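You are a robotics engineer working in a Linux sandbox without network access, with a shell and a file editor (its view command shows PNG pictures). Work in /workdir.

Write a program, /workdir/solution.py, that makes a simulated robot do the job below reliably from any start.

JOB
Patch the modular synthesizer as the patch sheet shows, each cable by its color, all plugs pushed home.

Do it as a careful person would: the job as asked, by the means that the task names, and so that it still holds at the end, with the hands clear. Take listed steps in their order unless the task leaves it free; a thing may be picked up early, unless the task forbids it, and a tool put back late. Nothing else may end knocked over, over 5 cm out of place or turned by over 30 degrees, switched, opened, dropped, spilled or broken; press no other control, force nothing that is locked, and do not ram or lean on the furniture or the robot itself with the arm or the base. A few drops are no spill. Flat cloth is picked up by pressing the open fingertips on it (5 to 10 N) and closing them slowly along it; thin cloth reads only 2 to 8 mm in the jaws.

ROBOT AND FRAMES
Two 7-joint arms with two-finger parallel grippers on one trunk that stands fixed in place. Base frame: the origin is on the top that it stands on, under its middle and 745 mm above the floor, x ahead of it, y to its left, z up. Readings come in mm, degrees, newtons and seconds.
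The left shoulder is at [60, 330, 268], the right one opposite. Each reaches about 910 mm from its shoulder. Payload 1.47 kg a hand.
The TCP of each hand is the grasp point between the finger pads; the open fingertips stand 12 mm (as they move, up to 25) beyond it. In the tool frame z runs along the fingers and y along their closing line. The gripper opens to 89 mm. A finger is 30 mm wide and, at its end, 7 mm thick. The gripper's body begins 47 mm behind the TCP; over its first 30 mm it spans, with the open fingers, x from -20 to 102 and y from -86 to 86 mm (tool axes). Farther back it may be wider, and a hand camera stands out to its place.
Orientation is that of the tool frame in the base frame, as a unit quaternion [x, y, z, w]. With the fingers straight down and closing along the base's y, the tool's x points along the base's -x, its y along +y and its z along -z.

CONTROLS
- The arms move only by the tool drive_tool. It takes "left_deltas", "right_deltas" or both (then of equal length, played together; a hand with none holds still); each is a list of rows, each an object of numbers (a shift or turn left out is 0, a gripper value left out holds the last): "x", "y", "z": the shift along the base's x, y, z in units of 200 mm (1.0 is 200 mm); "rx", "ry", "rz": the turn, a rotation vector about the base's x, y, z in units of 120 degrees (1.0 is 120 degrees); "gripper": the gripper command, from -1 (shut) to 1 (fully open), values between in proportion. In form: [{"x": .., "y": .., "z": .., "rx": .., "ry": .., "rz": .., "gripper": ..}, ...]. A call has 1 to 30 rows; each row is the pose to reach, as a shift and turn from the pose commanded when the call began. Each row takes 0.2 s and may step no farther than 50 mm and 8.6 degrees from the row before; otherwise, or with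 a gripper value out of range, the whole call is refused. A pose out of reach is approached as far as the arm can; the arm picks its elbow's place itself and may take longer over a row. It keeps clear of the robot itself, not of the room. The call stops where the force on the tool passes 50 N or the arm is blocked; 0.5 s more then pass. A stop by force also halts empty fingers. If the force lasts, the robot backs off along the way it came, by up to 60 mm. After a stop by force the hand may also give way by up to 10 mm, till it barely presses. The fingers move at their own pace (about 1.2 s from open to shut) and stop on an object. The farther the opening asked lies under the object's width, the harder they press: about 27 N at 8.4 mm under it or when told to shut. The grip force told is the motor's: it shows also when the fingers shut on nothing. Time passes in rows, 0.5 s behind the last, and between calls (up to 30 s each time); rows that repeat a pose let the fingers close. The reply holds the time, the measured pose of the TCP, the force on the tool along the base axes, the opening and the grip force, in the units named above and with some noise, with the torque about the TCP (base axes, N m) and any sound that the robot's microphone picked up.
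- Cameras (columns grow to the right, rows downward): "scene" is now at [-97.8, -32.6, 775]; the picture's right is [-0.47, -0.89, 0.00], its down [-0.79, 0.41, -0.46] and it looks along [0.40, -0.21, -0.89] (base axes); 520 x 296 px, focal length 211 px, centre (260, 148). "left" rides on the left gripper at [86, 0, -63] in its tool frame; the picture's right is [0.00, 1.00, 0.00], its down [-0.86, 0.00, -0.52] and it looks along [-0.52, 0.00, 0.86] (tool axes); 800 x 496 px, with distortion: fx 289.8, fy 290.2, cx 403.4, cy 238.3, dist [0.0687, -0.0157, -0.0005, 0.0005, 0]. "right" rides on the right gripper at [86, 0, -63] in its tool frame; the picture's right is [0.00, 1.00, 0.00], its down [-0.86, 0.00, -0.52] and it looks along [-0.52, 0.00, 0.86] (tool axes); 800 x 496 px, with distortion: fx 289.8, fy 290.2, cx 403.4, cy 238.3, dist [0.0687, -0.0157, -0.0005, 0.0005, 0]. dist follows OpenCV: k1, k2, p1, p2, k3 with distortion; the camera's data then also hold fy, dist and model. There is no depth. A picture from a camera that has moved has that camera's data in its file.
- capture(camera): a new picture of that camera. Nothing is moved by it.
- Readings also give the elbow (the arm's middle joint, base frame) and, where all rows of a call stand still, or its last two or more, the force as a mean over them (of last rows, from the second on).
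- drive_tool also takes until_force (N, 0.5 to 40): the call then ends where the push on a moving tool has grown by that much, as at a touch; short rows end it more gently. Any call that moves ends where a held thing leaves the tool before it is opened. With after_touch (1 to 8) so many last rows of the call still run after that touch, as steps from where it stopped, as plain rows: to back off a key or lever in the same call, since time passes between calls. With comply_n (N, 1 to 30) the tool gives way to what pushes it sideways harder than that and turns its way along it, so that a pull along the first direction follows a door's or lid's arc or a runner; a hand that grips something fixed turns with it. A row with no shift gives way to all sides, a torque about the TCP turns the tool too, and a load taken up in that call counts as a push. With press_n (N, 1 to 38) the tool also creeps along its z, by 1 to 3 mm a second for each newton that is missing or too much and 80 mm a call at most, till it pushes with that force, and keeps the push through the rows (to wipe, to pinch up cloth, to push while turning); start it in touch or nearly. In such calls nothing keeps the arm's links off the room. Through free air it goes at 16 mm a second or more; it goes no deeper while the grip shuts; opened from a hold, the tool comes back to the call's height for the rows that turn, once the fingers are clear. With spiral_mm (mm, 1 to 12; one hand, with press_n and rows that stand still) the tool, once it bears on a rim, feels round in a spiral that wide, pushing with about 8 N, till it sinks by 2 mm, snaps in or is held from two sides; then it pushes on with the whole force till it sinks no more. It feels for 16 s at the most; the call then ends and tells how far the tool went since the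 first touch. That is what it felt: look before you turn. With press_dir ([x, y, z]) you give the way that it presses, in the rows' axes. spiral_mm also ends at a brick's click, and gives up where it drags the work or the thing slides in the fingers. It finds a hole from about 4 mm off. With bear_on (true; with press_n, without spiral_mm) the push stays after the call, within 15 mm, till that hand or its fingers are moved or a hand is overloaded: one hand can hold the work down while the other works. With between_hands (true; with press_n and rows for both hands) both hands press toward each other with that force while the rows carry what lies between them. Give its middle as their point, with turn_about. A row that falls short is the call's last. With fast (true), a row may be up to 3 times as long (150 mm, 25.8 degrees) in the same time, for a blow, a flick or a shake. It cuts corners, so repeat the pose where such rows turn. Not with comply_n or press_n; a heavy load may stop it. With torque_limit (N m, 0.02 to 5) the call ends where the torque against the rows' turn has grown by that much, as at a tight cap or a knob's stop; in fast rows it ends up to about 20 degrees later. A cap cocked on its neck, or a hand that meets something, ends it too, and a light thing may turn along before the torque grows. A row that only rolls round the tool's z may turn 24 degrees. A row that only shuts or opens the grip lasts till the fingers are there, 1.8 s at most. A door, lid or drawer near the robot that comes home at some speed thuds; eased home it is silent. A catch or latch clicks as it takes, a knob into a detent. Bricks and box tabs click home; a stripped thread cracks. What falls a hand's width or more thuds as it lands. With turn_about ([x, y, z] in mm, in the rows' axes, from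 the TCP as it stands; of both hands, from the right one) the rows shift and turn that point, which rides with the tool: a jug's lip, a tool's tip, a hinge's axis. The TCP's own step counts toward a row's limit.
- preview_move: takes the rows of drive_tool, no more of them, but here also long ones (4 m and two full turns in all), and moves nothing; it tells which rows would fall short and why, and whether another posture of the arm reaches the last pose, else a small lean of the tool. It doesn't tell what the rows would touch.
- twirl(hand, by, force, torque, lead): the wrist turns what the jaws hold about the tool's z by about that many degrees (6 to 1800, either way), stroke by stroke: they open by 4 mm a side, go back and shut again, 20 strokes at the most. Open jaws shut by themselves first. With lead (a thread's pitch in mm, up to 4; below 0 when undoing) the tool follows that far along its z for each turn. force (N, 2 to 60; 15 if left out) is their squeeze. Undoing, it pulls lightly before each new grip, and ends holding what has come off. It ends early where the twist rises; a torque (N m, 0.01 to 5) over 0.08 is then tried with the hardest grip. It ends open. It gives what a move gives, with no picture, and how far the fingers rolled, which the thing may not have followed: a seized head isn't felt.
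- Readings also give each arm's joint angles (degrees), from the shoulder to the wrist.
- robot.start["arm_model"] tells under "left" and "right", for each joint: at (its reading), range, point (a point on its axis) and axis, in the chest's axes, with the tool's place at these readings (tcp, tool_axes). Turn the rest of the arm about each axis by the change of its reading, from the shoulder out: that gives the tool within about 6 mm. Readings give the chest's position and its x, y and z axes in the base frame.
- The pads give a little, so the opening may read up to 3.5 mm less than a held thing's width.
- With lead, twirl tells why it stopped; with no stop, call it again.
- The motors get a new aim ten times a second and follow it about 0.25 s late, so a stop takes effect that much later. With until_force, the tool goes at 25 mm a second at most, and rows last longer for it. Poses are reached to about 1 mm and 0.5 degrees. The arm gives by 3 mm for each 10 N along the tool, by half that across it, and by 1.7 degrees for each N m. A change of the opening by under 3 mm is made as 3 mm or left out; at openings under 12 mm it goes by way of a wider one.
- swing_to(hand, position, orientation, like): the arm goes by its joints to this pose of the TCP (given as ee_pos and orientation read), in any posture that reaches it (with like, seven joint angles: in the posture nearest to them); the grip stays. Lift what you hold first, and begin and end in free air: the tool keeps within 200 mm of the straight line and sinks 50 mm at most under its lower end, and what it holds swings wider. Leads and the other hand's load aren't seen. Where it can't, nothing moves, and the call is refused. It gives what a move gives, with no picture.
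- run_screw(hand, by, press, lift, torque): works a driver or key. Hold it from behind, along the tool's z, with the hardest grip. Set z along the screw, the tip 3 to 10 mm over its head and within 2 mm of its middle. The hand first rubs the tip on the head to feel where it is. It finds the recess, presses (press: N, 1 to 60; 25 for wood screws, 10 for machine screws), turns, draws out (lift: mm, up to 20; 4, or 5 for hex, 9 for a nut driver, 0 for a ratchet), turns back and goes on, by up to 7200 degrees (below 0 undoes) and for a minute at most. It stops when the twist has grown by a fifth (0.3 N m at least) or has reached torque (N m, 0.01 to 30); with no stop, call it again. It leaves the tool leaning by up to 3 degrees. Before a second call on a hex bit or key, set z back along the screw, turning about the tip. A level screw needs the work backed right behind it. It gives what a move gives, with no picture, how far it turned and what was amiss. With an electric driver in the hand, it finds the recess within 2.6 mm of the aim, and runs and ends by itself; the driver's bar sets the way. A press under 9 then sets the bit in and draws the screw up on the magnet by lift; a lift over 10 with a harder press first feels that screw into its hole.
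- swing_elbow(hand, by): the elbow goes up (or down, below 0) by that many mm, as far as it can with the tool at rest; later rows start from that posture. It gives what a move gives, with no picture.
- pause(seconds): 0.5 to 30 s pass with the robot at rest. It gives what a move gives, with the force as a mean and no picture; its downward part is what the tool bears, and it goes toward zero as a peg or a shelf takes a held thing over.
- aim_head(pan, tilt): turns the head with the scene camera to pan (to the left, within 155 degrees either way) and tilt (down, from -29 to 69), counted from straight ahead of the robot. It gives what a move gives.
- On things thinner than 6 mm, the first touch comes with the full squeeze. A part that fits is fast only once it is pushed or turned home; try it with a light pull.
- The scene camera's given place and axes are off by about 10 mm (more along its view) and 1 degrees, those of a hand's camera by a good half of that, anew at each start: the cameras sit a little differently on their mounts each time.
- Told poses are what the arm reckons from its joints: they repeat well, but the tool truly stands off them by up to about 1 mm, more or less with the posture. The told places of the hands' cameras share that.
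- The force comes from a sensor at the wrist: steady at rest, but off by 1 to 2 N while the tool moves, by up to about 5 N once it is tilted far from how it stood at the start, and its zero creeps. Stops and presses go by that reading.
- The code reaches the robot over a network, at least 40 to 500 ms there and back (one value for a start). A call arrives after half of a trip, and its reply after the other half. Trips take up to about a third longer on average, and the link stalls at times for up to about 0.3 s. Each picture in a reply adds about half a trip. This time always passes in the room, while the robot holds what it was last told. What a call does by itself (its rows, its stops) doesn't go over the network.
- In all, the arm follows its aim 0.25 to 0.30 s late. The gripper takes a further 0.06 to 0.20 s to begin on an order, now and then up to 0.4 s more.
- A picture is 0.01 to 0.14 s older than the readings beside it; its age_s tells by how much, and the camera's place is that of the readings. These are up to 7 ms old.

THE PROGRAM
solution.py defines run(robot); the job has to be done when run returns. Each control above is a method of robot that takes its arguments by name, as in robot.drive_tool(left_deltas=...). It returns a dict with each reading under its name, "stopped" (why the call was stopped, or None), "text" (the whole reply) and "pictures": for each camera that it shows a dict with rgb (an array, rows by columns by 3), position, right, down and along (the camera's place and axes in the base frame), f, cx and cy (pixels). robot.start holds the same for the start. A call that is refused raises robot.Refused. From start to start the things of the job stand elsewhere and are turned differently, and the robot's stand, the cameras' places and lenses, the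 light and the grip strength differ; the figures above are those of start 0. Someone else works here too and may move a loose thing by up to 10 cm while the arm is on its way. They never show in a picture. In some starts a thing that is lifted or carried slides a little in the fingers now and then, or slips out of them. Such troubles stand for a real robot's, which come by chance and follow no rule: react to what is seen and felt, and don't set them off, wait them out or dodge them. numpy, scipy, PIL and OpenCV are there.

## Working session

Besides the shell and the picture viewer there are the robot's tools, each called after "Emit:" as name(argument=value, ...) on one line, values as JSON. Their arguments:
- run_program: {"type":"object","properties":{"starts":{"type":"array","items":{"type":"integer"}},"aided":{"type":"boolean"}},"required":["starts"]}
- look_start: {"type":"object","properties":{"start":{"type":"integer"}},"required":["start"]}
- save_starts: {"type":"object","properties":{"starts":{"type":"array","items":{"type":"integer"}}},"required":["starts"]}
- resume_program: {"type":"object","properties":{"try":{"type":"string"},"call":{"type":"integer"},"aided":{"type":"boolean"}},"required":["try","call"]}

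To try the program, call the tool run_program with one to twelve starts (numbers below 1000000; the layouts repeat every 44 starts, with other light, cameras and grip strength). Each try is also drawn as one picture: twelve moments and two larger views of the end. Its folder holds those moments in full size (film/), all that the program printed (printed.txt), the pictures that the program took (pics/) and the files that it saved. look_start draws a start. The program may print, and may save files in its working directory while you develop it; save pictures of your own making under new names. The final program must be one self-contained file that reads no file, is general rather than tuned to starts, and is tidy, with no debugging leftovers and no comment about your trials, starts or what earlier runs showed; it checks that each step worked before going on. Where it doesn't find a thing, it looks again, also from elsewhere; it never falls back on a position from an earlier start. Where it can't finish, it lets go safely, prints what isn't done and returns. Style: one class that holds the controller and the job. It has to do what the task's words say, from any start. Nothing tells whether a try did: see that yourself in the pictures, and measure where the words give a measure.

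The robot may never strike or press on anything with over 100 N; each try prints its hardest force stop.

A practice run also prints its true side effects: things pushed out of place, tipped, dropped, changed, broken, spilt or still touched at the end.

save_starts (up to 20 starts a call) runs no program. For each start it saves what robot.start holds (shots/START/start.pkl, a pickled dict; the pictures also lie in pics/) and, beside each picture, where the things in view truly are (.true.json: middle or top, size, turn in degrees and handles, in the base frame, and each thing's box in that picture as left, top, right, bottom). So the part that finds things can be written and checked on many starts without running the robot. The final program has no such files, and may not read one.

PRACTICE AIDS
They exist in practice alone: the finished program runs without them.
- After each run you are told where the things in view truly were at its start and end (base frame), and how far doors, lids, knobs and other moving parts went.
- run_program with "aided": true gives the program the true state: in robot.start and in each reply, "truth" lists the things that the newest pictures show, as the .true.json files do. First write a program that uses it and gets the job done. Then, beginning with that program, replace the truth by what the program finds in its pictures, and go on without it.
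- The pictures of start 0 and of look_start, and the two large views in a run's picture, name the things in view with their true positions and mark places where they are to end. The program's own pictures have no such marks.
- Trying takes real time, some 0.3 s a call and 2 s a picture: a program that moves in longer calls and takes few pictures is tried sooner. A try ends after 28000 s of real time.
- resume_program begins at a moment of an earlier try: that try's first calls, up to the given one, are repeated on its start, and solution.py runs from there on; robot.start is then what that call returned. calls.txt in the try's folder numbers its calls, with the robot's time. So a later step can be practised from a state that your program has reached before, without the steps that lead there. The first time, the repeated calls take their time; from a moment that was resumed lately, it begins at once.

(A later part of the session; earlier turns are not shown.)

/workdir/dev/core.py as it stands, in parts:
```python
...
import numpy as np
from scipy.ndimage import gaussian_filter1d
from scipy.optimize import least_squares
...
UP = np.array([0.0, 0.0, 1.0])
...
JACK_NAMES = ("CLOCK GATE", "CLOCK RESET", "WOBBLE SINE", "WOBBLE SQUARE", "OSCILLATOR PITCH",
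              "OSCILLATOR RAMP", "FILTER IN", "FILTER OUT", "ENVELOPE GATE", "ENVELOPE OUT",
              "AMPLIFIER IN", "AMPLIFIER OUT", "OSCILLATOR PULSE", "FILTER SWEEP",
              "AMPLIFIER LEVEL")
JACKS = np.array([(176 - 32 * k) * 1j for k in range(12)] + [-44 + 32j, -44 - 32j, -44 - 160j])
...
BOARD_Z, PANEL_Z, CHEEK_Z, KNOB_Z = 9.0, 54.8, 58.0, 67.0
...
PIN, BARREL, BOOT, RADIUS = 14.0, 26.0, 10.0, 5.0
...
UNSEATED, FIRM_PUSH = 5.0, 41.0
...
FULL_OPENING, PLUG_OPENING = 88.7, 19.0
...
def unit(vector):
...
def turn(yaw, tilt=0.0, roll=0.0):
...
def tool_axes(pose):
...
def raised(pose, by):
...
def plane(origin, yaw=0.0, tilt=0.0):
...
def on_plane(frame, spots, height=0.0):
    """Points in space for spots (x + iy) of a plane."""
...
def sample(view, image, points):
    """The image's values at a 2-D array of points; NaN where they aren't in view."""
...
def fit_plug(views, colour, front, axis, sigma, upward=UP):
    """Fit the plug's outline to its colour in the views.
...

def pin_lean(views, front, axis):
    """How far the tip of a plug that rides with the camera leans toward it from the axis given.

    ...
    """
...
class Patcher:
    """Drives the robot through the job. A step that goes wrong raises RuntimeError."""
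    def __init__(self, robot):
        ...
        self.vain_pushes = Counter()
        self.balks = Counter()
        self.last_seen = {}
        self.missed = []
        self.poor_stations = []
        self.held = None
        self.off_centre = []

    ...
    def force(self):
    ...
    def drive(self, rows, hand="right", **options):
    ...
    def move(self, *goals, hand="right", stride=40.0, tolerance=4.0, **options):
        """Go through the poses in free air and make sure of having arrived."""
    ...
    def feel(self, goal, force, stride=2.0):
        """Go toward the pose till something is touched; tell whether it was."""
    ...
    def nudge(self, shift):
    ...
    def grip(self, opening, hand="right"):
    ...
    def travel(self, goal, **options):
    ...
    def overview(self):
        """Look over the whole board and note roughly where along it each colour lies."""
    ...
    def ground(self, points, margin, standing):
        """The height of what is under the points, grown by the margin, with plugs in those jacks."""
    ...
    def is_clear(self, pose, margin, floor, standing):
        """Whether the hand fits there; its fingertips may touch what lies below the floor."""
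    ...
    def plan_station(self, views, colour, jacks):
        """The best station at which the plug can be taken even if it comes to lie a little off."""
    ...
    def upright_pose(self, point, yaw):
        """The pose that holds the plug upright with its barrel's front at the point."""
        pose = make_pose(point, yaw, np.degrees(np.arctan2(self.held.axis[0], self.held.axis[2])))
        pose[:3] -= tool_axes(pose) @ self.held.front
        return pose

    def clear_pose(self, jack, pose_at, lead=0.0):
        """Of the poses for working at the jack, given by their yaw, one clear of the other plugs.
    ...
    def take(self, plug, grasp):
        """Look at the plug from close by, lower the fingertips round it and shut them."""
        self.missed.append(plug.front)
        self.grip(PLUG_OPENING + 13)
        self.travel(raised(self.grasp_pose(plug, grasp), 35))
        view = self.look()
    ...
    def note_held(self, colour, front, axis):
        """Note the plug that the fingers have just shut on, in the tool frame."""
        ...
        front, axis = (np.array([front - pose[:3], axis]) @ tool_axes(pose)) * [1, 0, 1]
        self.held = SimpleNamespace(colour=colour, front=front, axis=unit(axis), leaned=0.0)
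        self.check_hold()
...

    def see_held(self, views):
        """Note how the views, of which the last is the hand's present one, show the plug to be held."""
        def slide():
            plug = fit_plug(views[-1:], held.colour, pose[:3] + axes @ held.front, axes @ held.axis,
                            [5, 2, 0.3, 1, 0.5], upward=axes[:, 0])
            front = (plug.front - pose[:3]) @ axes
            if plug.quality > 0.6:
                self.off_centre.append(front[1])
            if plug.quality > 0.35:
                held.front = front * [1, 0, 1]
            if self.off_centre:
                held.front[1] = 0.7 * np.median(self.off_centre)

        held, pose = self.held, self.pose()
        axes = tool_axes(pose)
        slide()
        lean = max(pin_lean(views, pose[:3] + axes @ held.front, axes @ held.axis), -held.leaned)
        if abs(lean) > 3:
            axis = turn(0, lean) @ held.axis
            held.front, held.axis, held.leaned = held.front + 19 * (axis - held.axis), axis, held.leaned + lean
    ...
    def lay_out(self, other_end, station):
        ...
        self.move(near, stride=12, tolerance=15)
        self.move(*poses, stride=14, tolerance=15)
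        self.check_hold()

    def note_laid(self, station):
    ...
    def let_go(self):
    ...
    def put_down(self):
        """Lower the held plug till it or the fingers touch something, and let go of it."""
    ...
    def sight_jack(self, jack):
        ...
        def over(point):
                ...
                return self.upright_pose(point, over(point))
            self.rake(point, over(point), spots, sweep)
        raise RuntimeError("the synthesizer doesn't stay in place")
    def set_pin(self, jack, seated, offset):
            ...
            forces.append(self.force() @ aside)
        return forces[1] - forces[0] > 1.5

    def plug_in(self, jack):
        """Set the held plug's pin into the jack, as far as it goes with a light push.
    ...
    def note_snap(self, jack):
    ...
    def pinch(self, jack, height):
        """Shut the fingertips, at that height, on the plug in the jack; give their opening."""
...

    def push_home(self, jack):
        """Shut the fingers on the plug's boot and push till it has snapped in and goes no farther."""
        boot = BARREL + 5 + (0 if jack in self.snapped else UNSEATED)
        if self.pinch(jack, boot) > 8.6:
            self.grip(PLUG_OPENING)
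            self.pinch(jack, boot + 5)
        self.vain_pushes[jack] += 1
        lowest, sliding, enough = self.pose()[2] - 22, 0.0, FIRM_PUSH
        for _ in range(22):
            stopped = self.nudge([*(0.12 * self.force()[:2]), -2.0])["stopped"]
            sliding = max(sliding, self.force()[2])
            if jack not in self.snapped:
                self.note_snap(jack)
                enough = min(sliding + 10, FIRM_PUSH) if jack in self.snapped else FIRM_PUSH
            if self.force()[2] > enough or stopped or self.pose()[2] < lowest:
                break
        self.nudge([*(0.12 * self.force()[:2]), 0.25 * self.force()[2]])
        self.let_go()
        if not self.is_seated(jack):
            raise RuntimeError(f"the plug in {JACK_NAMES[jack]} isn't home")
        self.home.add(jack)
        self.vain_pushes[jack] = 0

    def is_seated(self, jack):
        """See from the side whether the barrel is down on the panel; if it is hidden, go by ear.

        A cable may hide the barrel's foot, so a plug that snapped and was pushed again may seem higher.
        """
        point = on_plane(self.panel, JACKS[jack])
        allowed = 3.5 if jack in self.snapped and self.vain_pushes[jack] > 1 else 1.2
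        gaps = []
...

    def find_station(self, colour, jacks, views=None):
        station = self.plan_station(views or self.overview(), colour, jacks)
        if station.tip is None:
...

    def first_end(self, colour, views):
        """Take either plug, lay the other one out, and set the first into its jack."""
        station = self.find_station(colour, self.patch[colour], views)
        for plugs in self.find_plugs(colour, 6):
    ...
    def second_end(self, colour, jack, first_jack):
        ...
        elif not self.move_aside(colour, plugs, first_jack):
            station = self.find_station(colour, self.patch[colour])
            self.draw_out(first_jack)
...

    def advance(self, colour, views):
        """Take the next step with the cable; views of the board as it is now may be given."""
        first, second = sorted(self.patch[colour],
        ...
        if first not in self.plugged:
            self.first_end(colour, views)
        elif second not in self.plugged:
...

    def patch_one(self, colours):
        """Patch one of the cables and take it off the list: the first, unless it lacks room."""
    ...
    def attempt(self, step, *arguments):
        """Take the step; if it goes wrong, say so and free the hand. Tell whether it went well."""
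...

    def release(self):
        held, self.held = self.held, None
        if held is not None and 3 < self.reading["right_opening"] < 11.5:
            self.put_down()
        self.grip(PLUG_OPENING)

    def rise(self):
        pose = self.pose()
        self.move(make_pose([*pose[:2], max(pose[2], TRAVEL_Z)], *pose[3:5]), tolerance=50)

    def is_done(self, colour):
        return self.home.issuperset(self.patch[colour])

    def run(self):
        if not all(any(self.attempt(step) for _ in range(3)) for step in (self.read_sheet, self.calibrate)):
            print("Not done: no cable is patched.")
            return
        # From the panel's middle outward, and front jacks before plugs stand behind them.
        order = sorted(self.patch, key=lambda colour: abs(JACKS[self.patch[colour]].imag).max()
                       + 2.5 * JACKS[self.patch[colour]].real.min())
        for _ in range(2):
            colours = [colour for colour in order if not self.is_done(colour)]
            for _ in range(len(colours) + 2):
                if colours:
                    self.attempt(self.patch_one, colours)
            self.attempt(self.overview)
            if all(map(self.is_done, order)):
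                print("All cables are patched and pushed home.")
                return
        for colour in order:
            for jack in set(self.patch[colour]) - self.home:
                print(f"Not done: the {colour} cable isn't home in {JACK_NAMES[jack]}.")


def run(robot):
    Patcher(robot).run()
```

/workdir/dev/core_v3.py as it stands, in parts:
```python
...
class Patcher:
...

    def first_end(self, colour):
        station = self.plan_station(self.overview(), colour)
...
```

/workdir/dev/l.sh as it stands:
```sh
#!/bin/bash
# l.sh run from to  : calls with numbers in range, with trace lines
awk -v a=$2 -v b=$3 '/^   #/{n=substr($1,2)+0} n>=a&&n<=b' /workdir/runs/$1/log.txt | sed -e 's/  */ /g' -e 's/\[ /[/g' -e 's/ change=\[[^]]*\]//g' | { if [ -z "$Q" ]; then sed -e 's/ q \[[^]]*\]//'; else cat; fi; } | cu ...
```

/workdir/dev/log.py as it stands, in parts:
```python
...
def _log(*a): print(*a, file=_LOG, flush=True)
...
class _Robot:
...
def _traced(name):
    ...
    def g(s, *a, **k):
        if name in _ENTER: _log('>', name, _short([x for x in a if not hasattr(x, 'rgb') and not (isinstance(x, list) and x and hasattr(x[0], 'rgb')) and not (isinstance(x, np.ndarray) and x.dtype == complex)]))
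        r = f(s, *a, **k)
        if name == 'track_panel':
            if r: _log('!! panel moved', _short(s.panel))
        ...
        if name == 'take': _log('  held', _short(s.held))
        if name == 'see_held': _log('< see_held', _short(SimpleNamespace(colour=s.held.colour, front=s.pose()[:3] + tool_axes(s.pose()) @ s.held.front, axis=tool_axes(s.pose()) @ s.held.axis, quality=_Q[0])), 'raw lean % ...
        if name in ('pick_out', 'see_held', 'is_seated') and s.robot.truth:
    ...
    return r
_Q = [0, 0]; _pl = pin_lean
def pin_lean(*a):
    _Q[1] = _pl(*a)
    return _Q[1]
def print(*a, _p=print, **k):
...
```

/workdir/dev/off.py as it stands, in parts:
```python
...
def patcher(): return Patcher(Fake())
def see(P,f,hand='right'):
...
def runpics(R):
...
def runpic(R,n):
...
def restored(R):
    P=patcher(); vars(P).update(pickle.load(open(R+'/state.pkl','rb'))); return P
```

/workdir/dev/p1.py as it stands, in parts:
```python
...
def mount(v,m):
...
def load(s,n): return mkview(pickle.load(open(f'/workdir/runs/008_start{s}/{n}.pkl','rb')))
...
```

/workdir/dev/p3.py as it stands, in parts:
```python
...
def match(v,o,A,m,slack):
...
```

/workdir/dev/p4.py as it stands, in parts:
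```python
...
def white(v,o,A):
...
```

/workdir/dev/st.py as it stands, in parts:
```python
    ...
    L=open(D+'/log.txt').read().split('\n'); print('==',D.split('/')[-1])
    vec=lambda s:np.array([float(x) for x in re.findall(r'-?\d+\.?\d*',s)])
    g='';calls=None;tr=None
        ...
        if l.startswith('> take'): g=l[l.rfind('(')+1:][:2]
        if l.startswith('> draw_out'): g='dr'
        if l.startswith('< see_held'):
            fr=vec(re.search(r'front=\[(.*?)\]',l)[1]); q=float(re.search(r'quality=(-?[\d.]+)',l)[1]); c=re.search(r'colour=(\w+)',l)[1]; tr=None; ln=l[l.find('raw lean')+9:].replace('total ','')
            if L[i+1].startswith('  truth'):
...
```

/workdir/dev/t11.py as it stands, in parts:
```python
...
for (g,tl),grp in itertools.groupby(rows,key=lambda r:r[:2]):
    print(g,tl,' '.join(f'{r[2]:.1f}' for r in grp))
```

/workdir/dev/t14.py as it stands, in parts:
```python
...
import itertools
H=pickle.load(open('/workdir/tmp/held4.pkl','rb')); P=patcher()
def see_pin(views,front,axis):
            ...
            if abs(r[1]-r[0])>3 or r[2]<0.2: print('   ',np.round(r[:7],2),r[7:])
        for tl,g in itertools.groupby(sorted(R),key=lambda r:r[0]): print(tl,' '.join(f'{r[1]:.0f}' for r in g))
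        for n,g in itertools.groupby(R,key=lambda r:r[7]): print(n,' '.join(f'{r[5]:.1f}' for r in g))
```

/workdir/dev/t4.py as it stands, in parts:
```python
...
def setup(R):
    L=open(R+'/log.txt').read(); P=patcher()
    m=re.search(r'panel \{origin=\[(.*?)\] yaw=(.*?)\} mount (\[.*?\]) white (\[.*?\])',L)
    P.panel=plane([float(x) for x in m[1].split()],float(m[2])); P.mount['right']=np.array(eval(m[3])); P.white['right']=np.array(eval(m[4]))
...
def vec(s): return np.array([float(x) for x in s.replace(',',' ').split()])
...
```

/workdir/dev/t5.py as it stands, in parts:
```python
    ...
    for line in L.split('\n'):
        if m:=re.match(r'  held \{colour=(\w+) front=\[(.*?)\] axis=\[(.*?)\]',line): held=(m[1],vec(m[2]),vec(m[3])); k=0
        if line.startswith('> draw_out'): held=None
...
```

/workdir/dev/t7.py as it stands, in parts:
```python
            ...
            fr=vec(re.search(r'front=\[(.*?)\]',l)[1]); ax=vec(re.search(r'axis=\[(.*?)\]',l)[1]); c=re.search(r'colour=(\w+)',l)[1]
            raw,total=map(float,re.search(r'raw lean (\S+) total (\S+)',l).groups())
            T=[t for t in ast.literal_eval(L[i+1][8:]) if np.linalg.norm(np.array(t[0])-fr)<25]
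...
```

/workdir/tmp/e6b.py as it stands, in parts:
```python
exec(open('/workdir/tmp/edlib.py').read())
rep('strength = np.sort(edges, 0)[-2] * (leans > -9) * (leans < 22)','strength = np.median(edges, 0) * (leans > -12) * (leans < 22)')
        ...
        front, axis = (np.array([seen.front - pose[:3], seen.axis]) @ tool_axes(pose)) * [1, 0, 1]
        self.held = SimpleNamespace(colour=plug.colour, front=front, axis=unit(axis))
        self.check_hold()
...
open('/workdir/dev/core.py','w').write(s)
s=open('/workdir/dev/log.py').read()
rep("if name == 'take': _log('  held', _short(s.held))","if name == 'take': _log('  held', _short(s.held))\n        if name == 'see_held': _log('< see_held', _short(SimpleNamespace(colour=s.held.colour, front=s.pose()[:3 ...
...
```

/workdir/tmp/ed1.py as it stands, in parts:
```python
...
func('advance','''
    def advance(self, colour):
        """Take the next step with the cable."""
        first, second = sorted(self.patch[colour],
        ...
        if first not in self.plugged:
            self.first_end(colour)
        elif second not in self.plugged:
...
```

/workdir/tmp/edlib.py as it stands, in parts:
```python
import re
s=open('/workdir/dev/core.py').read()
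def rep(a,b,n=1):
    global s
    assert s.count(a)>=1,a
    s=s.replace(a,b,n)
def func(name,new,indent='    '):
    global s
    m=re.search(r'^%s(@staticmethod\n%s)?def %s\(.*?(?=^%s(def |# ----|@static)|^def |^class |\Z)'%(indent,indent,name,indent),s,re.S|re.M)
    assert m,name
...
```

```bash
cd /workdir && cat > tmp/e7.py <<'EOF'
exec(open('/workdir/tmp/edlib.py').read())
rep('from scipy.ndimage import gaussian_filter1d','from scipy.ndimage import gaussian_filter')
func('pin_lean','''
def see_pin(views, front, axis):
    """Compare the pin of a plug that rides with the camera to the plug given, as of the last view.

    Gives how far the pin lies to the picture's right, and how far its tip leans toward the
    camera, which shows in its length. Its outline stays in place while the background changes.
    """
    along, across = np.arange(-8, 26, 0.125), np.arange(-6, 6.1, 0.125)
    sight = unit(front - views[-1].place)
    slant = sight @ axis / np.linalg.norm(np.cross(sight, axis))
    points = front + along[:, None, None] * axis + np.outer(across, unit(np.cross(sight, axis)))
    strips = np.nan_to_num([sample(views[-1], view.rgb / view.white.astype(np.float32), points)
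                            for view in views])
    chroma = np.ptp(strips, axis=3) / (strips.max(3) + 8)
    ends, flanks = (
        np.minimum(np.linalg.norm(gaussian_filter(np.log(strips + 15), (0, 3, 2.5, 0), order), axis=3), 0.1)
        for order in ((0, 1, 0, 0), (0, 0, 1, 0)))
    shaft = (np.sqrt(np.roll(flanks, 13, 2) * np.roll(flanks, -13, 2)) * (chroma < 0.55)).mean(0)
    k = np.argmax(shaft[(along > 5) & (along < 12)].mean(0) * (abs(across) < 2.6))
    fading = gaussian_filter(np.median(chroma[..., k - 5:k + 6].mean(2), 0), 4, order=1)
    rim = along[np.argmin(fading * (abs(along - RADIUS * slant) < 3))]
    cap = ends[..., k - 4:k + 5].mean(2) - 0.7 * np.minimum(ends[..., k - 24], ends[..., k + 24])
    cap *= (cap > 0) & (gaussian_filter((chroma[..., k] > 0.55) * 1.0, (0, 6)) < 0.05)
    ending = np.correlate(shaft[:, k], np.repeat([0, 1, 0, -1, 0], [8, 22, 14, 22, 15]) / 22, "same")
    leans = np.degrees((along - rim - PIN + RADIUS * slant - 0.1) / (RADIUS + PIN * slant + 2.3))
    score = (cap.mean(0) + ending) * (abs(leans) < 25)
    return across[k], leans[score.argmax()] if score.max() > 0.035 else 0.0
''','')
func('see_held','''
    def see_held(self, views):
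        """Note how the views, of which the last is the hand's present one, show the plug to be held."""
        held, pose = self.held, self.pose()
        axes = tool_axes(pose)
        for _ in range(3):
            plug = fit_plug(views[-1:], held.colour, pose[:3] + axes @ held.front, axes @ held.axis,
                            [5, 2, 0.3, 1, 0.5], upward=axes[:, 0])
            if plug.quality > 0.35:
                held.front = (plug.front - pose[:3]) @ axes * [1, 0, 1]
            aside, lean = see_pin(views, pose[:3] + axes @ held.front, axes @ held.axis)
            if abs(lean) < 4.5:
                break
            axis = turn(0, lean) @ held.axis
            held.front, held.axis = held.front + 19 * (axis - held.axis), axis
        self.off_centre.append(aside)
        if not 0 < held.axis[0] < np.sin(np.radians(56)):
            raise RuntimeError(f"the {held.colour} plug has turned in the fingers")
''')
rep(', axis=unit(axis), leaned=0.0)',', axis=unit(axis))')
rep('''        pose[:3] -= tool_axes(pose) @ self.held.front
''','''        pose[:3] -= tool_axes(pose) @ (self.held.front + [0, np.median(self.off_centre or 0), 0])
''')
rep('return forces[1] - forces[0] > 1.5','return forces[1] - forces[0] > 3.5')
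# push
func('push_home','''
    def push_home(self, jack):
        """Shut the fingers on the plug's boot and push till it has snapped in and goes no farther.

        The arm gives way sideways under the push, which would jam the pin, so it is steered back.
        """
        boot = BARREL + 5 + (0 if jack in self.snapped else UNSEATED)
        unloaded = self.force()
        if self.pinch(jack, boot) > 8.6:
            self.grip(PLUG_OPENING)
            self.pinch(jack, boot + 5)
        self.vain_pushes[jack] += 1
        start, sliding, enough = self.pose(), 0.0, FIRM_PUSH
        middle = start[:2].copy()
        for _ in range(22):
            middle += 0.12 * (self.force() - unloaded)[:2]
            stopped = self.nudge([*(0.8 * (middle - self.pose()[:2])), -2.0])["stopped"]
            sliding = max(sliding, self.force()[2])
            if jack not in self.snapped:
                self.note_snap(jack)
                enough = min(sliding + 10, FIRM_PUSH) if jack in self.snapped else FIRM_PUSH
            if self.force()[2] > enough or stopped or self.pose()[2] < start[2] - 22:
                break
        self.nudge(self.force()[2] * (0.25 * UP + 0.1 * turn(start[3])[:, 0]))
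        self.let_go()
        if not self.is_seated(jack):
            raise RuntimeError(f"the plug in {JACK_NAMES[jack]} isn't home")
        self.home.add(jack)
        self.vain_pushes[jack] = 0
''')
# rake
func('rake','''
    def rake(self, jack, point, yaw, spots):
        """Sweep a cable that lies on the spots away from the jack with the pin, each time another way."""
        def pose_at(spot):
            return self.upright_pose(on_plane(frame, spot, PIN + 1), yaw)

        def has_room(spots):
            return ((self.ground(on_plane(frame, spots), 6, self.plugged) <= PANEL_Z).all()
                    and all(self.is_clear(pose_at(spot), 1, PANEL_Z + 1, self.plugged) for spot in spots))

        frame = plane(point, self.panel.yaw)
        way = np.sqrt(-np.sum((spots - spots.mean()) ** 2) + 1e-6)
        way *= (np.sign((spots.mean() / way).real) or 1) / abs(way) * (-1) ** (self.rakes[jack] // 2)
        swerves = np.exp(1j * np.radians([0, 25, -25, 50, -50, 75, -75]) * (-1) ** self.rakes[jack])
        self.rakes[jack] += 1
        bend = 11 * way
        ends = [bend + length * way * swerve for length in (36, 24, 12) for swerve in swerves]
        end = next((end for end in ends if has_room(np.linspace(bend, end, 7)[1:])), 14 * way)
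        start = pose_at(spots.mean() - 9 * way)
        self.move(raised(start, 15), raised(start, 5), stride=10)
        self.feel(raised(start, -4), 2.5, stride=1.5)
        lift = self.pose()[2] + 1.2 - start[2]
        self.nudge(1.2 * UP)
        if not self.feel(raised(pose_at(bend), lift), 3.0):
            self.feel(raised(pose_at(end), lift), 3.0)
        self.move(raised(self.pose(), 22), stride=10)
''')
rep('self.rake(point, over(point), spots, sweep)','self.rake(jack, point, over(point), spots)')
rep('        self.balks = Counter()\n','        self.balks = Counter()\n        self.rakes = Counter()\n')
# laying back
rep('        self.last_seen = {}\n','        self.last_seen = {}\n        self.rests = {}\n')
rep('''        self.move(*poses, stride=14, tolerance=15)
''','''        self.move(*poses, stride=14, tolerance=15)
        self.rests[self.held.colour] = poses[-1]
''')
rep('''            self.poor_stations = []
''','''            self.poor_stations = []
            self.rests[colour] = self.pose()
''')
func('release','''
    def release(self):
        """Lay a held plug down, if it can be done where that cable's loose end last had room."""
        held, self.held = self.held, None
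        if held is not None and 3 < self.reading["right_opening"] < 11.5:
            if held.colour in self.rests:
                with suppress(RuntimeError):
                    self.travel(self.rests.pop(held.colour), until_force=7, tolerance=15)
            self.put_down()
        self.grip(PLUG_OPENING)
''')
rep('''        self.missed.append(plug.front)
''','''        self.missed.append(plug.front)
        self.rests.pop(plug.colour, None)
''')
# order
func('patch_one','')
func('run','''
    def run(self):
        if not all(any(self.attempt(step) for _ in range(3)) for step in (self.read_sheet, self.calibrate)):
            print("Not done: no cable is patched.")
            return
        # From the panel's middle outward, and a front jack before plugs stand behind it.
        order = sorted(self.patch, key=lambda colour: min(abs(jack.imag) + jack.real / 2
                                                          for jack in JACKS[self.patch[colour]]))
        for _ in range(2):
            for colour, _ in product(order, range(10)):
                if not self.is_done(colour):
                    self.attempt(self.advance, colour)
            self.attempt(self.overview)
            if all(map(self.is_done, order)):
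                print("All cables are patched and pushed home.")
                return
        for colour in order:
            for jack in set(self.patch[colour]) - self.home:
                print(f"Not done: the {colour} cable isn't home in {JACK_NAMES[jack]}.")
''')
rep('''    def advance(self, colour, views):
        """Take the next step with the cable; views of the board as it is now may be given."""''','''    def advance(self, colour):
        """Take the next step with the cable."""''')
rep('self.first_end(colour, views)','self.first_end(colour)')
rep('def first_end(self, colour, views):','def first_end(self, colour):')
rep('self.find_station(colour, self.patch[colour], views)','self.find_station(colour, self.patch[colour])')
rep('def find_station(self, colour, jacks, views=None):','def find_station(self, colour, jacks):')
rep('self.plan_station(views or self.overview(), colour, jacks)','self.plan_station(self.overview(), colour, jacks)')
open('/workdir/dev/core.py','w').write(s)
s=open('/workdir/dev/log.py').read()
rep("'raw lean %.1f total %.1f y %.1f' % (_Q[1], s.held.leaned, s.held.front[1]))","'raw lean ' + ','.join('%.0f' % x for x in _Q[1]) + ' y %.1f' % s.off_centre[-1])")
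rep("_Q = [0, 0]; _pl = pin_lean\ndef pin_lean(*a):\n    _Q[1] = _pl(*a)\n    return _Q[1]","_Q = [0, []]; _pl = see_pin\ndef see_pin(*a):\n    r = _pl(*a); _Q[1].append(r[1])\n    return r")
rep("        r = f(s, *a, **k)\n","        if name == 'see_held': _Q[1] = []\n        r = f(s, *a, **k)\n")
open('/workdir/dev/log.py','w').write(s)
EOF
python3 tmp/e7.py && cd dev && cat > t12.py <<'EOF'
from off import *
import itertools
H=pickle.load(open('/workdir/tmp/held4.pkl','rb')); P=patcher(); R=[]
for h in H:
    P.mount['right']=h['mount']; P.white['right']=h['white']; vs=[see(P,d) for d in h['ds']]
    P.note_held(h['colour'],h['front'],h['axis']); a0=P.held.axis.copy()
    try: P.see_held(vs)
    except RuntimeError as e: print(e,h['R'],h['n'])
    R.append((h['lean'],np.degrees(np.arcsin(P.held.axis[0])-np.arcsin(a0[0])),P.off_centre[-1],h['R']))
for tl,g in itertools.groupby(sorted(R),key=lambda r:r[0]): print(tl,' '.join(f'{r[1]:.0f}' for r in g))
for n,g in itertools.groupby(R,key=lambda r:r[3]): print(n,' '.join(f'{r[2]:.1f}' for r in g))
from t4 import *
R='/workdir/runs/018_start6'; P,L=setup(R); ds=[runpic(R,n) for n in (643,645,647,649)]; vs=[see(P,d) for d in ds]
held=[vec(x) for x in re.findall(r'=\[(.*?)\]',re.findall(r'  held .*green.*',L)[1])]; P.held=SimpleNamespace(colour='green',front=held[0],axis=held[1])
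print(held,[(t['centre'],t['tilt']) for t in ds[-1]['truth'] if t['name']=='green synth plug']); P.see_held(vs); print(P.held)
EOF
python3 t12.py; grep -h "plan_station" ../runs/018_start[147]/log.txt | sed 's/< plan_station//' | sort | uniq -c | sort -rn | head -5; grep -h -A1 "^> lay_out" ../runs/018_start[147]/log.txt | grep -o "tip=.*" | tr '\n' ';' | sed 's/way=1.0+0.0j//g; s/floor=//g; s/cost=/c/g'
```

```text
0 0 0 0 0 0 0 0 0
1 0 0 0 0 0 0 0 0 0 0 0 0 0 0 0 0 0 0 0 0 0 0 0 0 0 0 0 0 0 0 0 0 0 0 0 6
2 0 0 0 0 0 0 0 0 0
3 0 0 0 0 0 5
4 0 5
5 5
20 -25
21 -25
018_start1 0.0 0.0 -0.2 0.0 0.4 0.1 0.8 1.1 0.5 0.1 0.0 0.5
018_start4 -1.4 -0.6 -1.4 -0.9 -0.9 -1.1 -0.6 -0.5 -1.0 -1.1
018_start6 -1.5 -2.0 1.2 1.1 -1.2 -1.4 0.4 -2.0 -2.1 -1.0 -2.1 -1.8 -2.5 0.2 0.1 -1.9
018_start7 -0.9 -0.9 -1.6 -0.9 -0.9 -1.8 -1.2 -1.0 -0.8 -0.1 -1.5 -1.2 -1.4 -1.2 -1.0 -1.2 -1.1 -1.0 -1.2 -0.9 -1.2 -1.2 -1.1 -1.0 -1.1 -1.2
[array([ 0.7, -0. , 38.4]), array([ 0.65, -0.  ,  0.76])] [([256.0, -410.0, 97.0], 13), ([206.0, -461.0, 69.0], 0)]
namespace(colour='green', front=array([ 3.22, -0.  , 41.39]), axis=array([ 0.65, -0.  ,  0.76]))
      7  {tip=-39.0-324.0j way=1.0+0.0j floor=9.00 jack=14 cost=15.10}
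      4  {tip=-39.0+342.0j way=1.0+0.0j floor=9.00 jack=0 cost=2.00}
      4  {tip=-30.0-324.0j way=1.0+0.0j floor=9.00 jack=10 cost=18.10}
      3  {tip=-66.0+342.0j way=1.0+0.0j floor=9.00 jack=0 cost=2.00}
      2  {tip=-39.0-324.0j way=1.0+0.0j floor=9.00 jack=10 cost=18.10}
tip=-12.0-72.0j  54.80 jack=2 c26.52});tip=-12.0-138.0j  54.80 jack=5 c10.22});tip=-30.0-324.0j  9.00 jack=10 c18.10});tip=-39.0-324.0j  9.00 jack=14 c15.10});tip=-39.0-324.0j  9.00 jack=14 c15.10});tip=-39.0+342.0j  9.00 jack=0 c2.00});tip=-12.0-72.0j  54.80 jack=2 c27.22});tip=-12.0-138.0j  54.80 jack=5 c9.52});tip=-30.0-324.0j  9.00 jack=10 c18.10});tip=-39.0-324.0j  9.00 jack=14 c15.10});tip=-30.0+342.0j  9.00 jack=0 c2.00});tip=-39.0+90.0j  54.80 jack=13 c10.62});tip=-39.0-150.0j  54.80 jack=5 c1.22});tip=-39.0-324.0j  9.00 jack=10 c18.10});tip=-39.0-324.0j  9.00 jack=14 c15.10});tip=-66.0+342.0j  9.00 jack=0 c2.00});
```

```bash
cd /workdir/dev && cat > t3.py <<'EOF'
from t4 import *
for r in (1,4,6,7):
    R=f'/workdir/runs/018_start{r}'; P,L=setup(R); M=sorted(runpics(R))
    n0=int(re.findall(r'#(\d+)',L[:L.index('> advance (green')])[-1]); ns=[n for n in M if n<=n0][-3:]
    views=[see(P,runpic(R,n)) for n in ns]; P.plugged={2:'blue',13:'blue',5:'red',6:'red',7:'yellow',10:'yellow'}; P.home=set(P.plugged)
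    s=P.plan_station(views,'pink',P.patch['pink']); print(r,'pink',s.tip,s.way,s.floor,s.jack,round(s.cost))
    P.plugged.update({0:'pink',8:'pink'}); s=P.plan_station(views,'green',P.patch['green']); print(r,'green',s.tip,s.way,s.floor,s.jack,round(s.cost))
for j,more in ((14,{}),(9,{14:'green'})):
  P.plugged.update(more)
  for lean,front in ((30,[-3.6,0,36.9]),(40,[0,0,34]),(48,[2,0,35])):
    P.held=SimpleNamespace(front=np.array(front),axis=np.array([np.sin(np.radians(lean)),0,np.cos(np.radians(lean))]))
    print(j,lean,P.clear_pose(j,lambda yaw:P.upright_pose(on_plane(P.panel,JACKS[j],5),yaw))[3]-P.panel.yaw)
EOF
python3 t3.py
cat > mkresume.py <<'EOF'
# python3 dev/mkresume.py run call body_file -> solution.py that resumes with the state of that call
import sys,re,pickle,numpy as np
from types import SimpleNamespace
R='/workdir/runs/'+sys.argv[1]; st=pickle.load(open(R+'/state.pkl','rb'))
src=open('/workdir/dev/core.py').read()+open('/workdir/dev/log.py').read()
L=open(R+'/log.txt').read(); L=L[:re.search(r'   #%s '%sys.argv[2],L).start()]
held=re.findall(r'  held \{colour=(\w+) front=\[(.*?)\] axis=\[(.*?)\]',L)[-1]
v=lambda s:[float(x) for x in s.replace(',',' ').split()]
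src+=f'''
def run(robot):
    p = Patcher.__new__(Patcher); r = _Robot(robot)
    r.start = dict(robot.start, **{{"chest position": [0, 0, 267.9], "arm_model": {{"right": {{"point": [{pickle.load(open('/workdir/shots/0/start.pkl','rb'))['arm_model']['right']['point'][0]}]}}}}}})
    p.__init__(r)
    p.mount["right"] = np.array({st['mount']['right'].tolist()}); p.white["right"] = np.array({st['white']['right'].tolist()})
    p.panel = plane({st['panel'].origin.tolist()}, {float(st['panel'].yaw)}); p.sheet = plane({st['sheet'].origin.tolist()}, {float(st['sheet'].yaw)})
    p.patch = {st['patch']}; p.yaw["right"] = 0.0
    p.held = SimpleNamespace(colour="{held[0]}", front=np.array({v(held[1])}), axis=unit(np.array({v(held[2])})))
    p.drive([{{}}])
    try: body(p)
    except Exception:
        _log(_tb.format_exc())
'''+open(sys.argv[3]).read()
open('/workdir/solution.py','w').write(src)
EOF
cat > ../tmp/b1.py <<'EOF'
def body(p):
    p.plugged = {2:'blue',13:'blue',5:'red',6:'red',7:'yellow',10:'yellow',9:'green',14:'green',0:'pink'}
    p.home = set(p.plugged) - {0}; p.snapped = set(p.home)
    p.plug_in(8); p.push_home(8); p.push_home(0)
EOF
python3 mkresume.py 018_start7 621 ../tmp/b1.py; grep -n "^ *621\b\|^621" ../runs/018_start7/calls.txt | head -3; sed -n 1,3p ../runs/018_start7/calls.txt; dev=1; ./l.sh 018_start7 620 622 | cut -c1-120
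```

```text
1 pink (-39+342j) (1+0j) 9.0 0 2
1 green (-39-324j) (1+0j) 9.0 14 15
4 pink (-39+342j) (1+0j) 9.0 0 2
4 green (-39-324j) (1+0j) 9.0 14 15
6 pink (-39+342j) (1+0j) 9.0 0 2
6 green (-39-324j) (1+0j) 9.0 14 15
7 pink (-66+342j) (1+0j) 9.0 0 2
7 green (-39-324j) (1+0j) 9.0 14 15
14 30 -30.0
14 40 -45.0
14 48 -30.0
9 30 0.0
9 40 0.0
9 48 0.0
621:621 1125.0 s drive_tool
1 1.1 s drive_tool
2 2.6 s drive_tool
3 2.7 s capture
 #620 t1122 r22 [328.3 -256.9 250.3] [-1.3 0. 0. ] F [0. 0. -0.6] o 9.8 
 #621 t1125 r11 [329.4 -384.2 165.1] [-1.4 17.8 -0.3] F [0.1 0.4 -0.3] o 9.8 
> plug_in (8)
 #622 t1127 r5 [267.4 -403.8 153.5] [-1.3 18.1 -0.1] F [0.5 0.9 -0.2] o 9.8 
```

Emit:
resume_program(try="runs/018_start7", call=621, aided=true)

```text
start 7: the program ran to its end; ended at 1211 s after 75 calls; force stops 0; side effects: none; picture: runs/019_start7/film.png
truly, at the start (base frame, mm): red synth cable middle [307.0, 25.0, 11.0]; yellow synth cable middle [295.0, -568.0, 11.0]; yellow synth plug middle [186.0, -548.0, 14.0], turned -91.0 degrees; yellow synth plug middle [185.0, -582.0, 14.0], turned -91.0 degrees; green synth cable middle [308.0, 92.0, 11.0]; blue synth cable middle [293.0, -636.0, 11.0]; blue synth plug middle [184.0, -616.0, 14.0], turned -91.0 degrees; blue synth plug middle [184.0, -650.0, 14.0], turned -91.0 degrees; pink synth cable middle [306.0, -44.0, 11.0]; patch sheet middle [574.0, -302.0, 133.0], turned -91.0 degrees; synth kit board middle [281.0, -272.0, 5.0], turned -91.0 degrees; modular synthesizer middle [255.0, -305.0, 38.0], turned -91.0 degrees
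truly, at the end (base frame, mm): red synth cable middle [271.0, -284.0, 87.0]; red synth plug middle [247.0, -320.0, 65.0], turned -88.0 degrees; red synth plug middle [248.0, -288.0, 65.0], turned 89.0 degrees; yellow synth cable middle [246.0, -398.0, 76.0]; green synth cable middle [238.0, -422.0, 74.0]; blue synth cable middle [240.0, -287.0, 75.0]; blue synth plug middle [203.0, -335.0, 65.0], turned 82.0 degrees; blue synth plug middle [250.0, -192.0, 65.0], turned -80.0 degrees; pink synth cable middle [242.0, -244.0, 96.0]; pink synth plug middle [251.0, -128.0, 65.0], turned 51.0 degrees; synth kit board middle [281.0, -272.0, 5.0], turned -91.0 degrees; modular synthesizer middle [255.0, -304.0, 38.0], turned -91.0 degrees; patch sheet middle [574.0, -302.0, 133.0], turned -91.0 degrees; yellow band t-shirt middle [312.0, 308.0, 35.0], its own corners (two of the hem, then the upper outer ends) [[354.0, 335.0, 1.0], [314.0, 298.0, 1.0], [199.0, 335.0, 1.0], [282.0, 344.0, 1.0]], the middle of its top edge [280.0, 329.0, 59.0], 16% lying open
truly, parts that move: piano seventh octave g key slides from 0 (shut) to 10 (open) mm: -0 at the start, -0 to -0 on the way, -0 at the end; piano seventh octave g sharp key slides from 0 (shut) to 10 (open) mm: -0 at the start, -0 to -0 on the way, -0 at the end; piano seventh octave f key slides from 0 (shut) to 10 (open) mm: -0 at the start, -0 to -0 on the way, -0 at the end; piano seventh octave f sharp key slides from 0 (shut) to 10 (open) mm: -0 at the start, -0 to -0 on the way, -0 at the end; piano seventh octave e key slides from 0 (shut) to 10 (open) mm: -0 at the start, -0 to -0 on the way, -0 at the end; piano seventh octave d key slides from 0 (shut) to 10 (open) mm: -0 at the start, -0 to -0 on the way, -0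 at the end; piano seventh octave d sharp key slides from 0 (shut) to 10 (open) mm: -0 at the start, -0 to -0 on the way, -0 at the end
```

```bash
cd /workdir; dev/l.sh 019_start7 0 100 | grep -v "PIC\|fit\|truth" | sed -e "s/{'until_force[^}]*}/U/" -e 's/ t[0-9]* r[0-9]*//' -e 's/the force on the tool changed.*//' | cut -c1-120; grep -h "truth" runs/019_start7/log.txt | tail -2; grep PIC runs/019_start7/log.txt | awk '{print $1}' | tr '\n' ' '
```

```text
 #1 [329.4 -384.3 165.2] [-1.4 17.8 -0.3] F [-0.2 0.8 0. ] o 9.8 
> plug_in (8)
 #2 [267.6 -403.3 153.6] [-1.3 18.1 -0.1] F [0.2 0.7 -0.5] o 9.8 
 #4 [267.6 -394. 143.9] [-1.2 11.9 0.3] F [0.2 0.6 -0.3] o 9.8 
 #6 [267.1 -375.8 133.2] [-1.4 24.2 -0.3] F [0.1 0.3 0. ] o 9.8 
 #8 [266.6 -384. 122.6] [-1.2 29.8 0.3] F [0.1 0.4 -0.4] o 9.8 
< see_held {colour=pink front=[244.6 -383.4 93.7] axis=[0.007, 0.004, -1.0] quality=0.8118159} raw lean 0 y -1.0
< aim [245. -383. 54.7]
< cover (93, 40)
> rake (8, [245. -383. 54.7], -1.32)
 #10 [267.8 -391. 103.9] [-1.3 30.4 0. ] F [0. 0.2 0. ] o 9.8 
 #11 [267.7 -390.7 97.6] [-1.3 30.4 0. ] F [-0.2 0.6 0.8] o 9.8 U STOP 7 
 #12 [267.9 -390.7 98.5] [-1.3 30.3 0. ] F [0.5 0.3 0. ] o 9.8 
 #13 [267.4 -373.9 99.2] [-1.2 30.3 0. ] F [0.2 0.2 0.2] o 9.8 U 
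 #14 [267.8 -370.7 98.9] [-1.4 29.9 -0.2] F [0.3 0.3 0. ] o 9.8 U 
 #15 [268.6 -370.2 120.7] [-1.3 30. -0.1] F [0.4 -0.1 0.1] o 9.8 
 #16 [267.4 -365.2 152.6] [-1.7 18.1 0.2] F [0. 0.4 0. ] o 9.8 
 #18 [268.1 -374.1 142.1] [-1.3 11.7 -0.1] F [-0.3 0.2 -0.2] o 9.8 
 #20 [266.9 -392.7 131.8] [-1.2 24.1 -0.1] F [0. 0.5 0.2] o 9.8 
 #22 [267.4 -384.7 121.5] [-1.1 29.9 0.2] F [0.2 0.3 0. ] o 9.8 
< see_held {colour=pink front=[245.3 -384.2 91.7] axis=[0.005, 0.002, -1.0] quality=0.8437524} raw lean -0 y -1.5
< aim [245. -382.8 54.7]
< cover (87, 38)
> rake (8, [245. -382.8 54.7], -1.32)
 #24 [267.7 -390.3 104.4] [-1.3 30.4 -0.1] F [-0.1 0.5 0.1] o 9.8 
 #25 [267.9 -390.2 98.4] [-1.3 30.3 -0.1] F [0.1 0.5 0.8] o 9.8 U STOP 7 
 #26 [267.8 -390.3 99.6] [-1.3 30.3 -0.1] F [0. 0.7 0. ] o 9.8 
 #27 [267.9 -373.4 99.8] [-1.1 30.1 0.3] F [0.3 -0.1 0.2] o 9.8 U 
 #28 [303.7 -367.9 99.2] [-1.1 30.1 0.2] F [-0.7 0.1 0.1] o 9.8 U 
 #29 [303.4 -367.8 121.8] [-1.4 30.3 -0.3] F [0.2 0.3 -0.1] o 9.8 
 #30 [267.9 -365.2 152.5] [-1.4 17.9 0.1] F [-0.2 0.1 -0.3] o 9.8 
 #32 [268.3 -374.6 143.8] [-1.5 12.1 0.1] F [0. 0.5 -0.1] o 9.8 
 #34 [266.9 -393.3 132.7] [-1. 23.8 0.1] F [0.1 0.4 0.4] o 9.8 
 #36 [267.7 -384.5 121.8] [-1.5 30.3 -0.4] F [0.1 0.3 0.1] o 9.8 
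< see_held {colour=pink front=[245.4 -384.2 92.2] axis=[-0.001, -0.006, -1.0] quality=0.85129017} raw lean 1 y -1.4
< aim [245.4 -382.9 54.7]
< cover (0, 0)
> set_pin (8, [267.6 -384.8 84.4 -1.3 30.2 0. ], 0)
 #38 [266.7 -385. 102.4] [-1.3 29.9 0.1] F [0.3 0.2 0.4] o 9.8 
 #39 [267.1 -384.8 90. ] [-1.2 30.2 0.3] F [0. 0.3 -0.7] o 9.8 U STOP 14 
 #40 [267.1 -384.5 90.1] [-1.3 30.2 -0.1] F [-0.2 -2.3 -2.6] o 9.8 
 #41 [267. -385.7 90.2] [-1.2 30.1 0.5] F [1. 4.2 -2.5] o 9.8 
 #42 [267.1 -385.4 90.2] [-1.2 30.2 0.3] F [0.3 1.6 0.6] o 9.8 
< set_pin True
 #43 [267.1 -385.5 90.2] [-1.2 30.2 0.3] F [0.1 0.2 0.4] o 19.5 
> push_home (8)
 #44 [256.9 -382.8 112.8] [-1.4 28.2 -0.1] F [0.3 0.4 0.3] o 19.5 U 
 #45 [256.9 -382.6 112.6] [-1.4 28.2 -0.1] F [0.1 -0.5 0. ] o 6.2 
 #46 [257.1 -382.7 112.6] [-1.5 28.3 -0.1] F [-0.6 -0.1 3.5] o 6.2 
 #47 [257.9 -382.9 112.2] [-1.5 28.4 -0.1] F [-0.9 0.2 7.9] o 6.2 
 #48 [257.8 -383. 111.1] [-1.4 28.2 -0.1] F [0.1 0.1 11.2] o 6.2 
 #49 [257.7 -383.2 109.1] [-1.4 28.2 -0.1] F [0.3 0.1 10.2] o 6.2 
 #50 [257.6 -383.2 107.6] [-1.5 28. -0.3] F [0.9 -0.8 11.1] o 6.2 snap
 #51 [257.4 -383.1 107.1] [-1.5 28. -0.3] F [0.8 -2.2 14.4] o 6.2 
 #52 [257.6 -382.7 107. ] [-1.5 28.2 -0.3] F [-0.9 -2. 21.4] o 6.2 
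 #53 [257.4 -382.7 107.1] [-1.5 28. -0.3] F [0.2 -2.6 5.3] o 6.2 
 #54 [257.4 -382.8 107.2] [-1.5 28.1 -0.3] F [0.5 0.3 0.1] o 18.7 
 #55 [267. -382.7 156.2] [-1.5 28. -0.3] F [0. 0.2 0.5] o 18.7 
 #56 [270.2 -383.6 149.9] [-1.3 35.1 0.2] F [0.1 0.3 0.3] o 18.7 
< is_seated True
> push_home (0)
 #58 [270.1 -383.5 149.7] [-1.3 35.1 0.2] F [0.1 0.4 0.3] o 24.2 
 #59 [284.8 -127.1 157.8] [-1.1 28.4 -0. ] F [0.2 0.3 0.3] o 24.2 
 #60 [284.7 -128.7 113.3] [-1.7 27.8 -0.2] F [-0.1 0.4 0.5] o 24.2 U 
 #61 [262.5 -127. 112.9] [-0.9 27.9 0.5] F [0.6 0. 0.2] o 24.2 U 
 #62 [263.9 -127.3 113.8] [-1.2 27.9 0.1] F [0.4 -0.4 3.7] o 5.5 
 #63 [263.9 -127.3 113.7] [-1.2 27.9 0.1] F [0.4 -0.8 7.8] o 5.5 
 #64 [264. -127.4 112.8] [-1.2 28. 0.1] F [-0.4 -1.5 11.2] o 5.5 
 #65 [264.5 -127.2 112.1] [-1.2 28.1 0.1] F [-1.1 -1.9 15.2] o 5.5 
 #66 [264.6 -127.8 109.5] [-1.1 28. 0.2] F [-0.2 -1.1 13.3] o 5.5 snap
 #67 [264.4 -127.8 108.6] [-1.1 27.9 0.2] F [-0.1 -1.6 15.1] o 5.5 
 #68 [264.5 -128. 108.1] [-1. 28. 0.3] F [-0.9 -1.3 20. ] o 5.9 
 #69 [264.5 -128. 107.7] [-0.9 27.9 0.5] F [0. -1. 22.4] o 5.9 
 #70 [264.4 -128.1 107.2] [-1. 28. 0.3] F [-0.9 -1.6 27.3] o 5.9 
 #71 [264. -129. 107.4] [-1. 27.9 0.3] F [-0.2 0.7 10.6] o 5.9 
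 #72 [264. -129. 107.4] [-1. 27.9 0.3] F [0.2 0.2 0.3] o 18.7 
 #73 [274. -131.3 155.7] [-1. 27.8 0.3] F [0.1 0.3 0.1] o 18.7 
 #74 [275.6 -127.7 149.6] [-1.7 35.3 -0.1] F [0.1 0.3 0.1] o 18.7 
< is_seated True
  truth [([246.0, -384.0, 65.0], -120.0, 1)]
  truth [([251.0, -128.0, 65.0], 51.0, 1)]
#3 #5 #7 #9 #17 #19 #21 #23 #31 #33 #35 #37 #57 #75 
```

```bash
cd /workdir && python3 - <<'EOF'
exec(open('/workdir/tmp/edlib.py').read())
rep('[0, 25, -25, 50, -50, 75, -75]','[0, 25, -25, 50, -50, 70, -70, 90, -90]')
open('/workdir/dev/core.py','w').write(s)
s=open('/workdir/dev/st.py').read()
rep("ln=l[l.find('raw lean')+9:].replace('total ','')","ln=l[l.find('raw lean')+9:]")
open('/workdir/dev/st.py','w').write(s)
EOF
cp dev/core.py dev/core_v7.py && cat dev/core.py dev/log.py > solution.py
cat > dev/sum.py <<'EOF'
# python3 dev/sum.py run : one line of events per start, then oddities
import re,sys,glob,ast,numpy as np
vec=lambda s:np.array([float(x) for x in re.findall(r'-?\d+\.?\d*',s)])
for D in sorted(glob.glob(f'/workdir/runs/{sys.argv[1]}*')):
    L=open(D+'/log.txt').read().split('\n'); ev=[]; n=t=0; seat={}; push=None; snaps=[]; spir=[]
    for i,l in enumerate(L):
        m=re.match(r'   #(\d+)(?: t(\d+) .*? F \[(.*?)\])?',l)
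        if m:
            n=int(m[1])
            if m[2]:
                if 'spiral' in l: spir.append(int(m[2])-t)
                t=int(m[2])
                if push is not None:
                    push=max(push,vec(m[3])[2])
                    if 'snap' in l: snaps.append(int(push)); push=None
                if re.search('thud|crack|limit at|blocked',l): ev.append(f'<#{n} '+re.search('thud|crack|limit at \d+|blocked',l)[0]+'>')
        if l.startswith('> push_home'): push=0
        if l.startswith('> take'): g=l[l.rfind('(')+1:].split(', '); ev.append(re.search(r'colour=(\w)',l)[1].upper()+g[0]+(g[2] if g[2]!='0' else '').replace('16','s'))
        if l.startswith('> plug_in'): ev.append('j'+l[11:-1])
        if l.startswith('> rake'): ev.append('R')
        if l.startswith('< set_pin False'): ev.append(f'miss#{n}')
        if l.startswith('< see_held') and not re.search(r'raw lean -?\d y',l): ev.append('L'+re.search(r'raw lean (\S+)',l)[1])
        if l.startswith('> draw_out'): ev.append(f'DRAW#{n}')
        if l.startswith('> move_aside'): ev.append(f'ASIDE#{n}')
        if l.startswith('!!') and 'All cables' not in l or l.startswith('ABORT'): ev.append(f'[#{n} {l[3:].replace("Setback: ","")}]')
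        if l.startswith('< is_seated True') and L[i+1].startswith('  truth'):
            T=ast.literal_eval(L[i+1][8:]); f=vec(re.search(r'front=\[(.*?)\]',L[i-1])[1])
            z=[x[0][2] for x in T if np.linalg.norm(np.array(x[0])-f)<22]
            if z and z[0]!=65: ev.append(f'<seated at {z[0]} #{n}>')
    print(D.split('/')[-1],f't{t}',' '.join(ev)); print('     snaps',snaps,'spirals',spir)
EOF
python3 dev/sum.py 018 | head -4
```

```text
018_start1 t1286 B30 j2 L0.1 B30 j13 L-0.1 R30 j5 L2.2 R30 j6 L0.0 Y30 j10 L1.5 Y30 j7 L0.1 G30 j14 L12.1 <#420 limit at 50> G40-s j9 L0.6 [#478 there is no plug in AMPLIFIER LEVEL.] ASIDE#499 DRAW#511 j14 L2.1 G30 j9 L6.7 P30 j0 L0.8 P30 j8 L-1.2 [#706 the plug in ENVELOPE GATE isn't home.]
     snaps [21, 28, 18, 9, 29, 14, 11, 10, 18, 25, 11] spirals [14, 12, 17, 17]
018_start4 t1104 B30 j2 L0.4 B30 j13 L-2.4 R30 j5 L2.2 R30 j6 L1.0 Y30 j10 L-4.0 Y30 j7 L0.0 G30 j14 L-0.2 G48 j9 L-2.5 P30 j0 L3.3 P40 j8 L1.6
     snaps [30, 14, 19, 30, 23, 10, 8, 21, 12, 32] spirals [3, 10, 3, 4, 12, 10, 10, 10]/workdir/dev/sum.py:16: SyntaxWarning: invalid escape sequence '\d'
  if re.search('thud|crack|limit at|blocked',l): ev.append(f'<#{n} '+re.search('thud|crack|limit at \d+|blocked',l)[0]+'>')
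```

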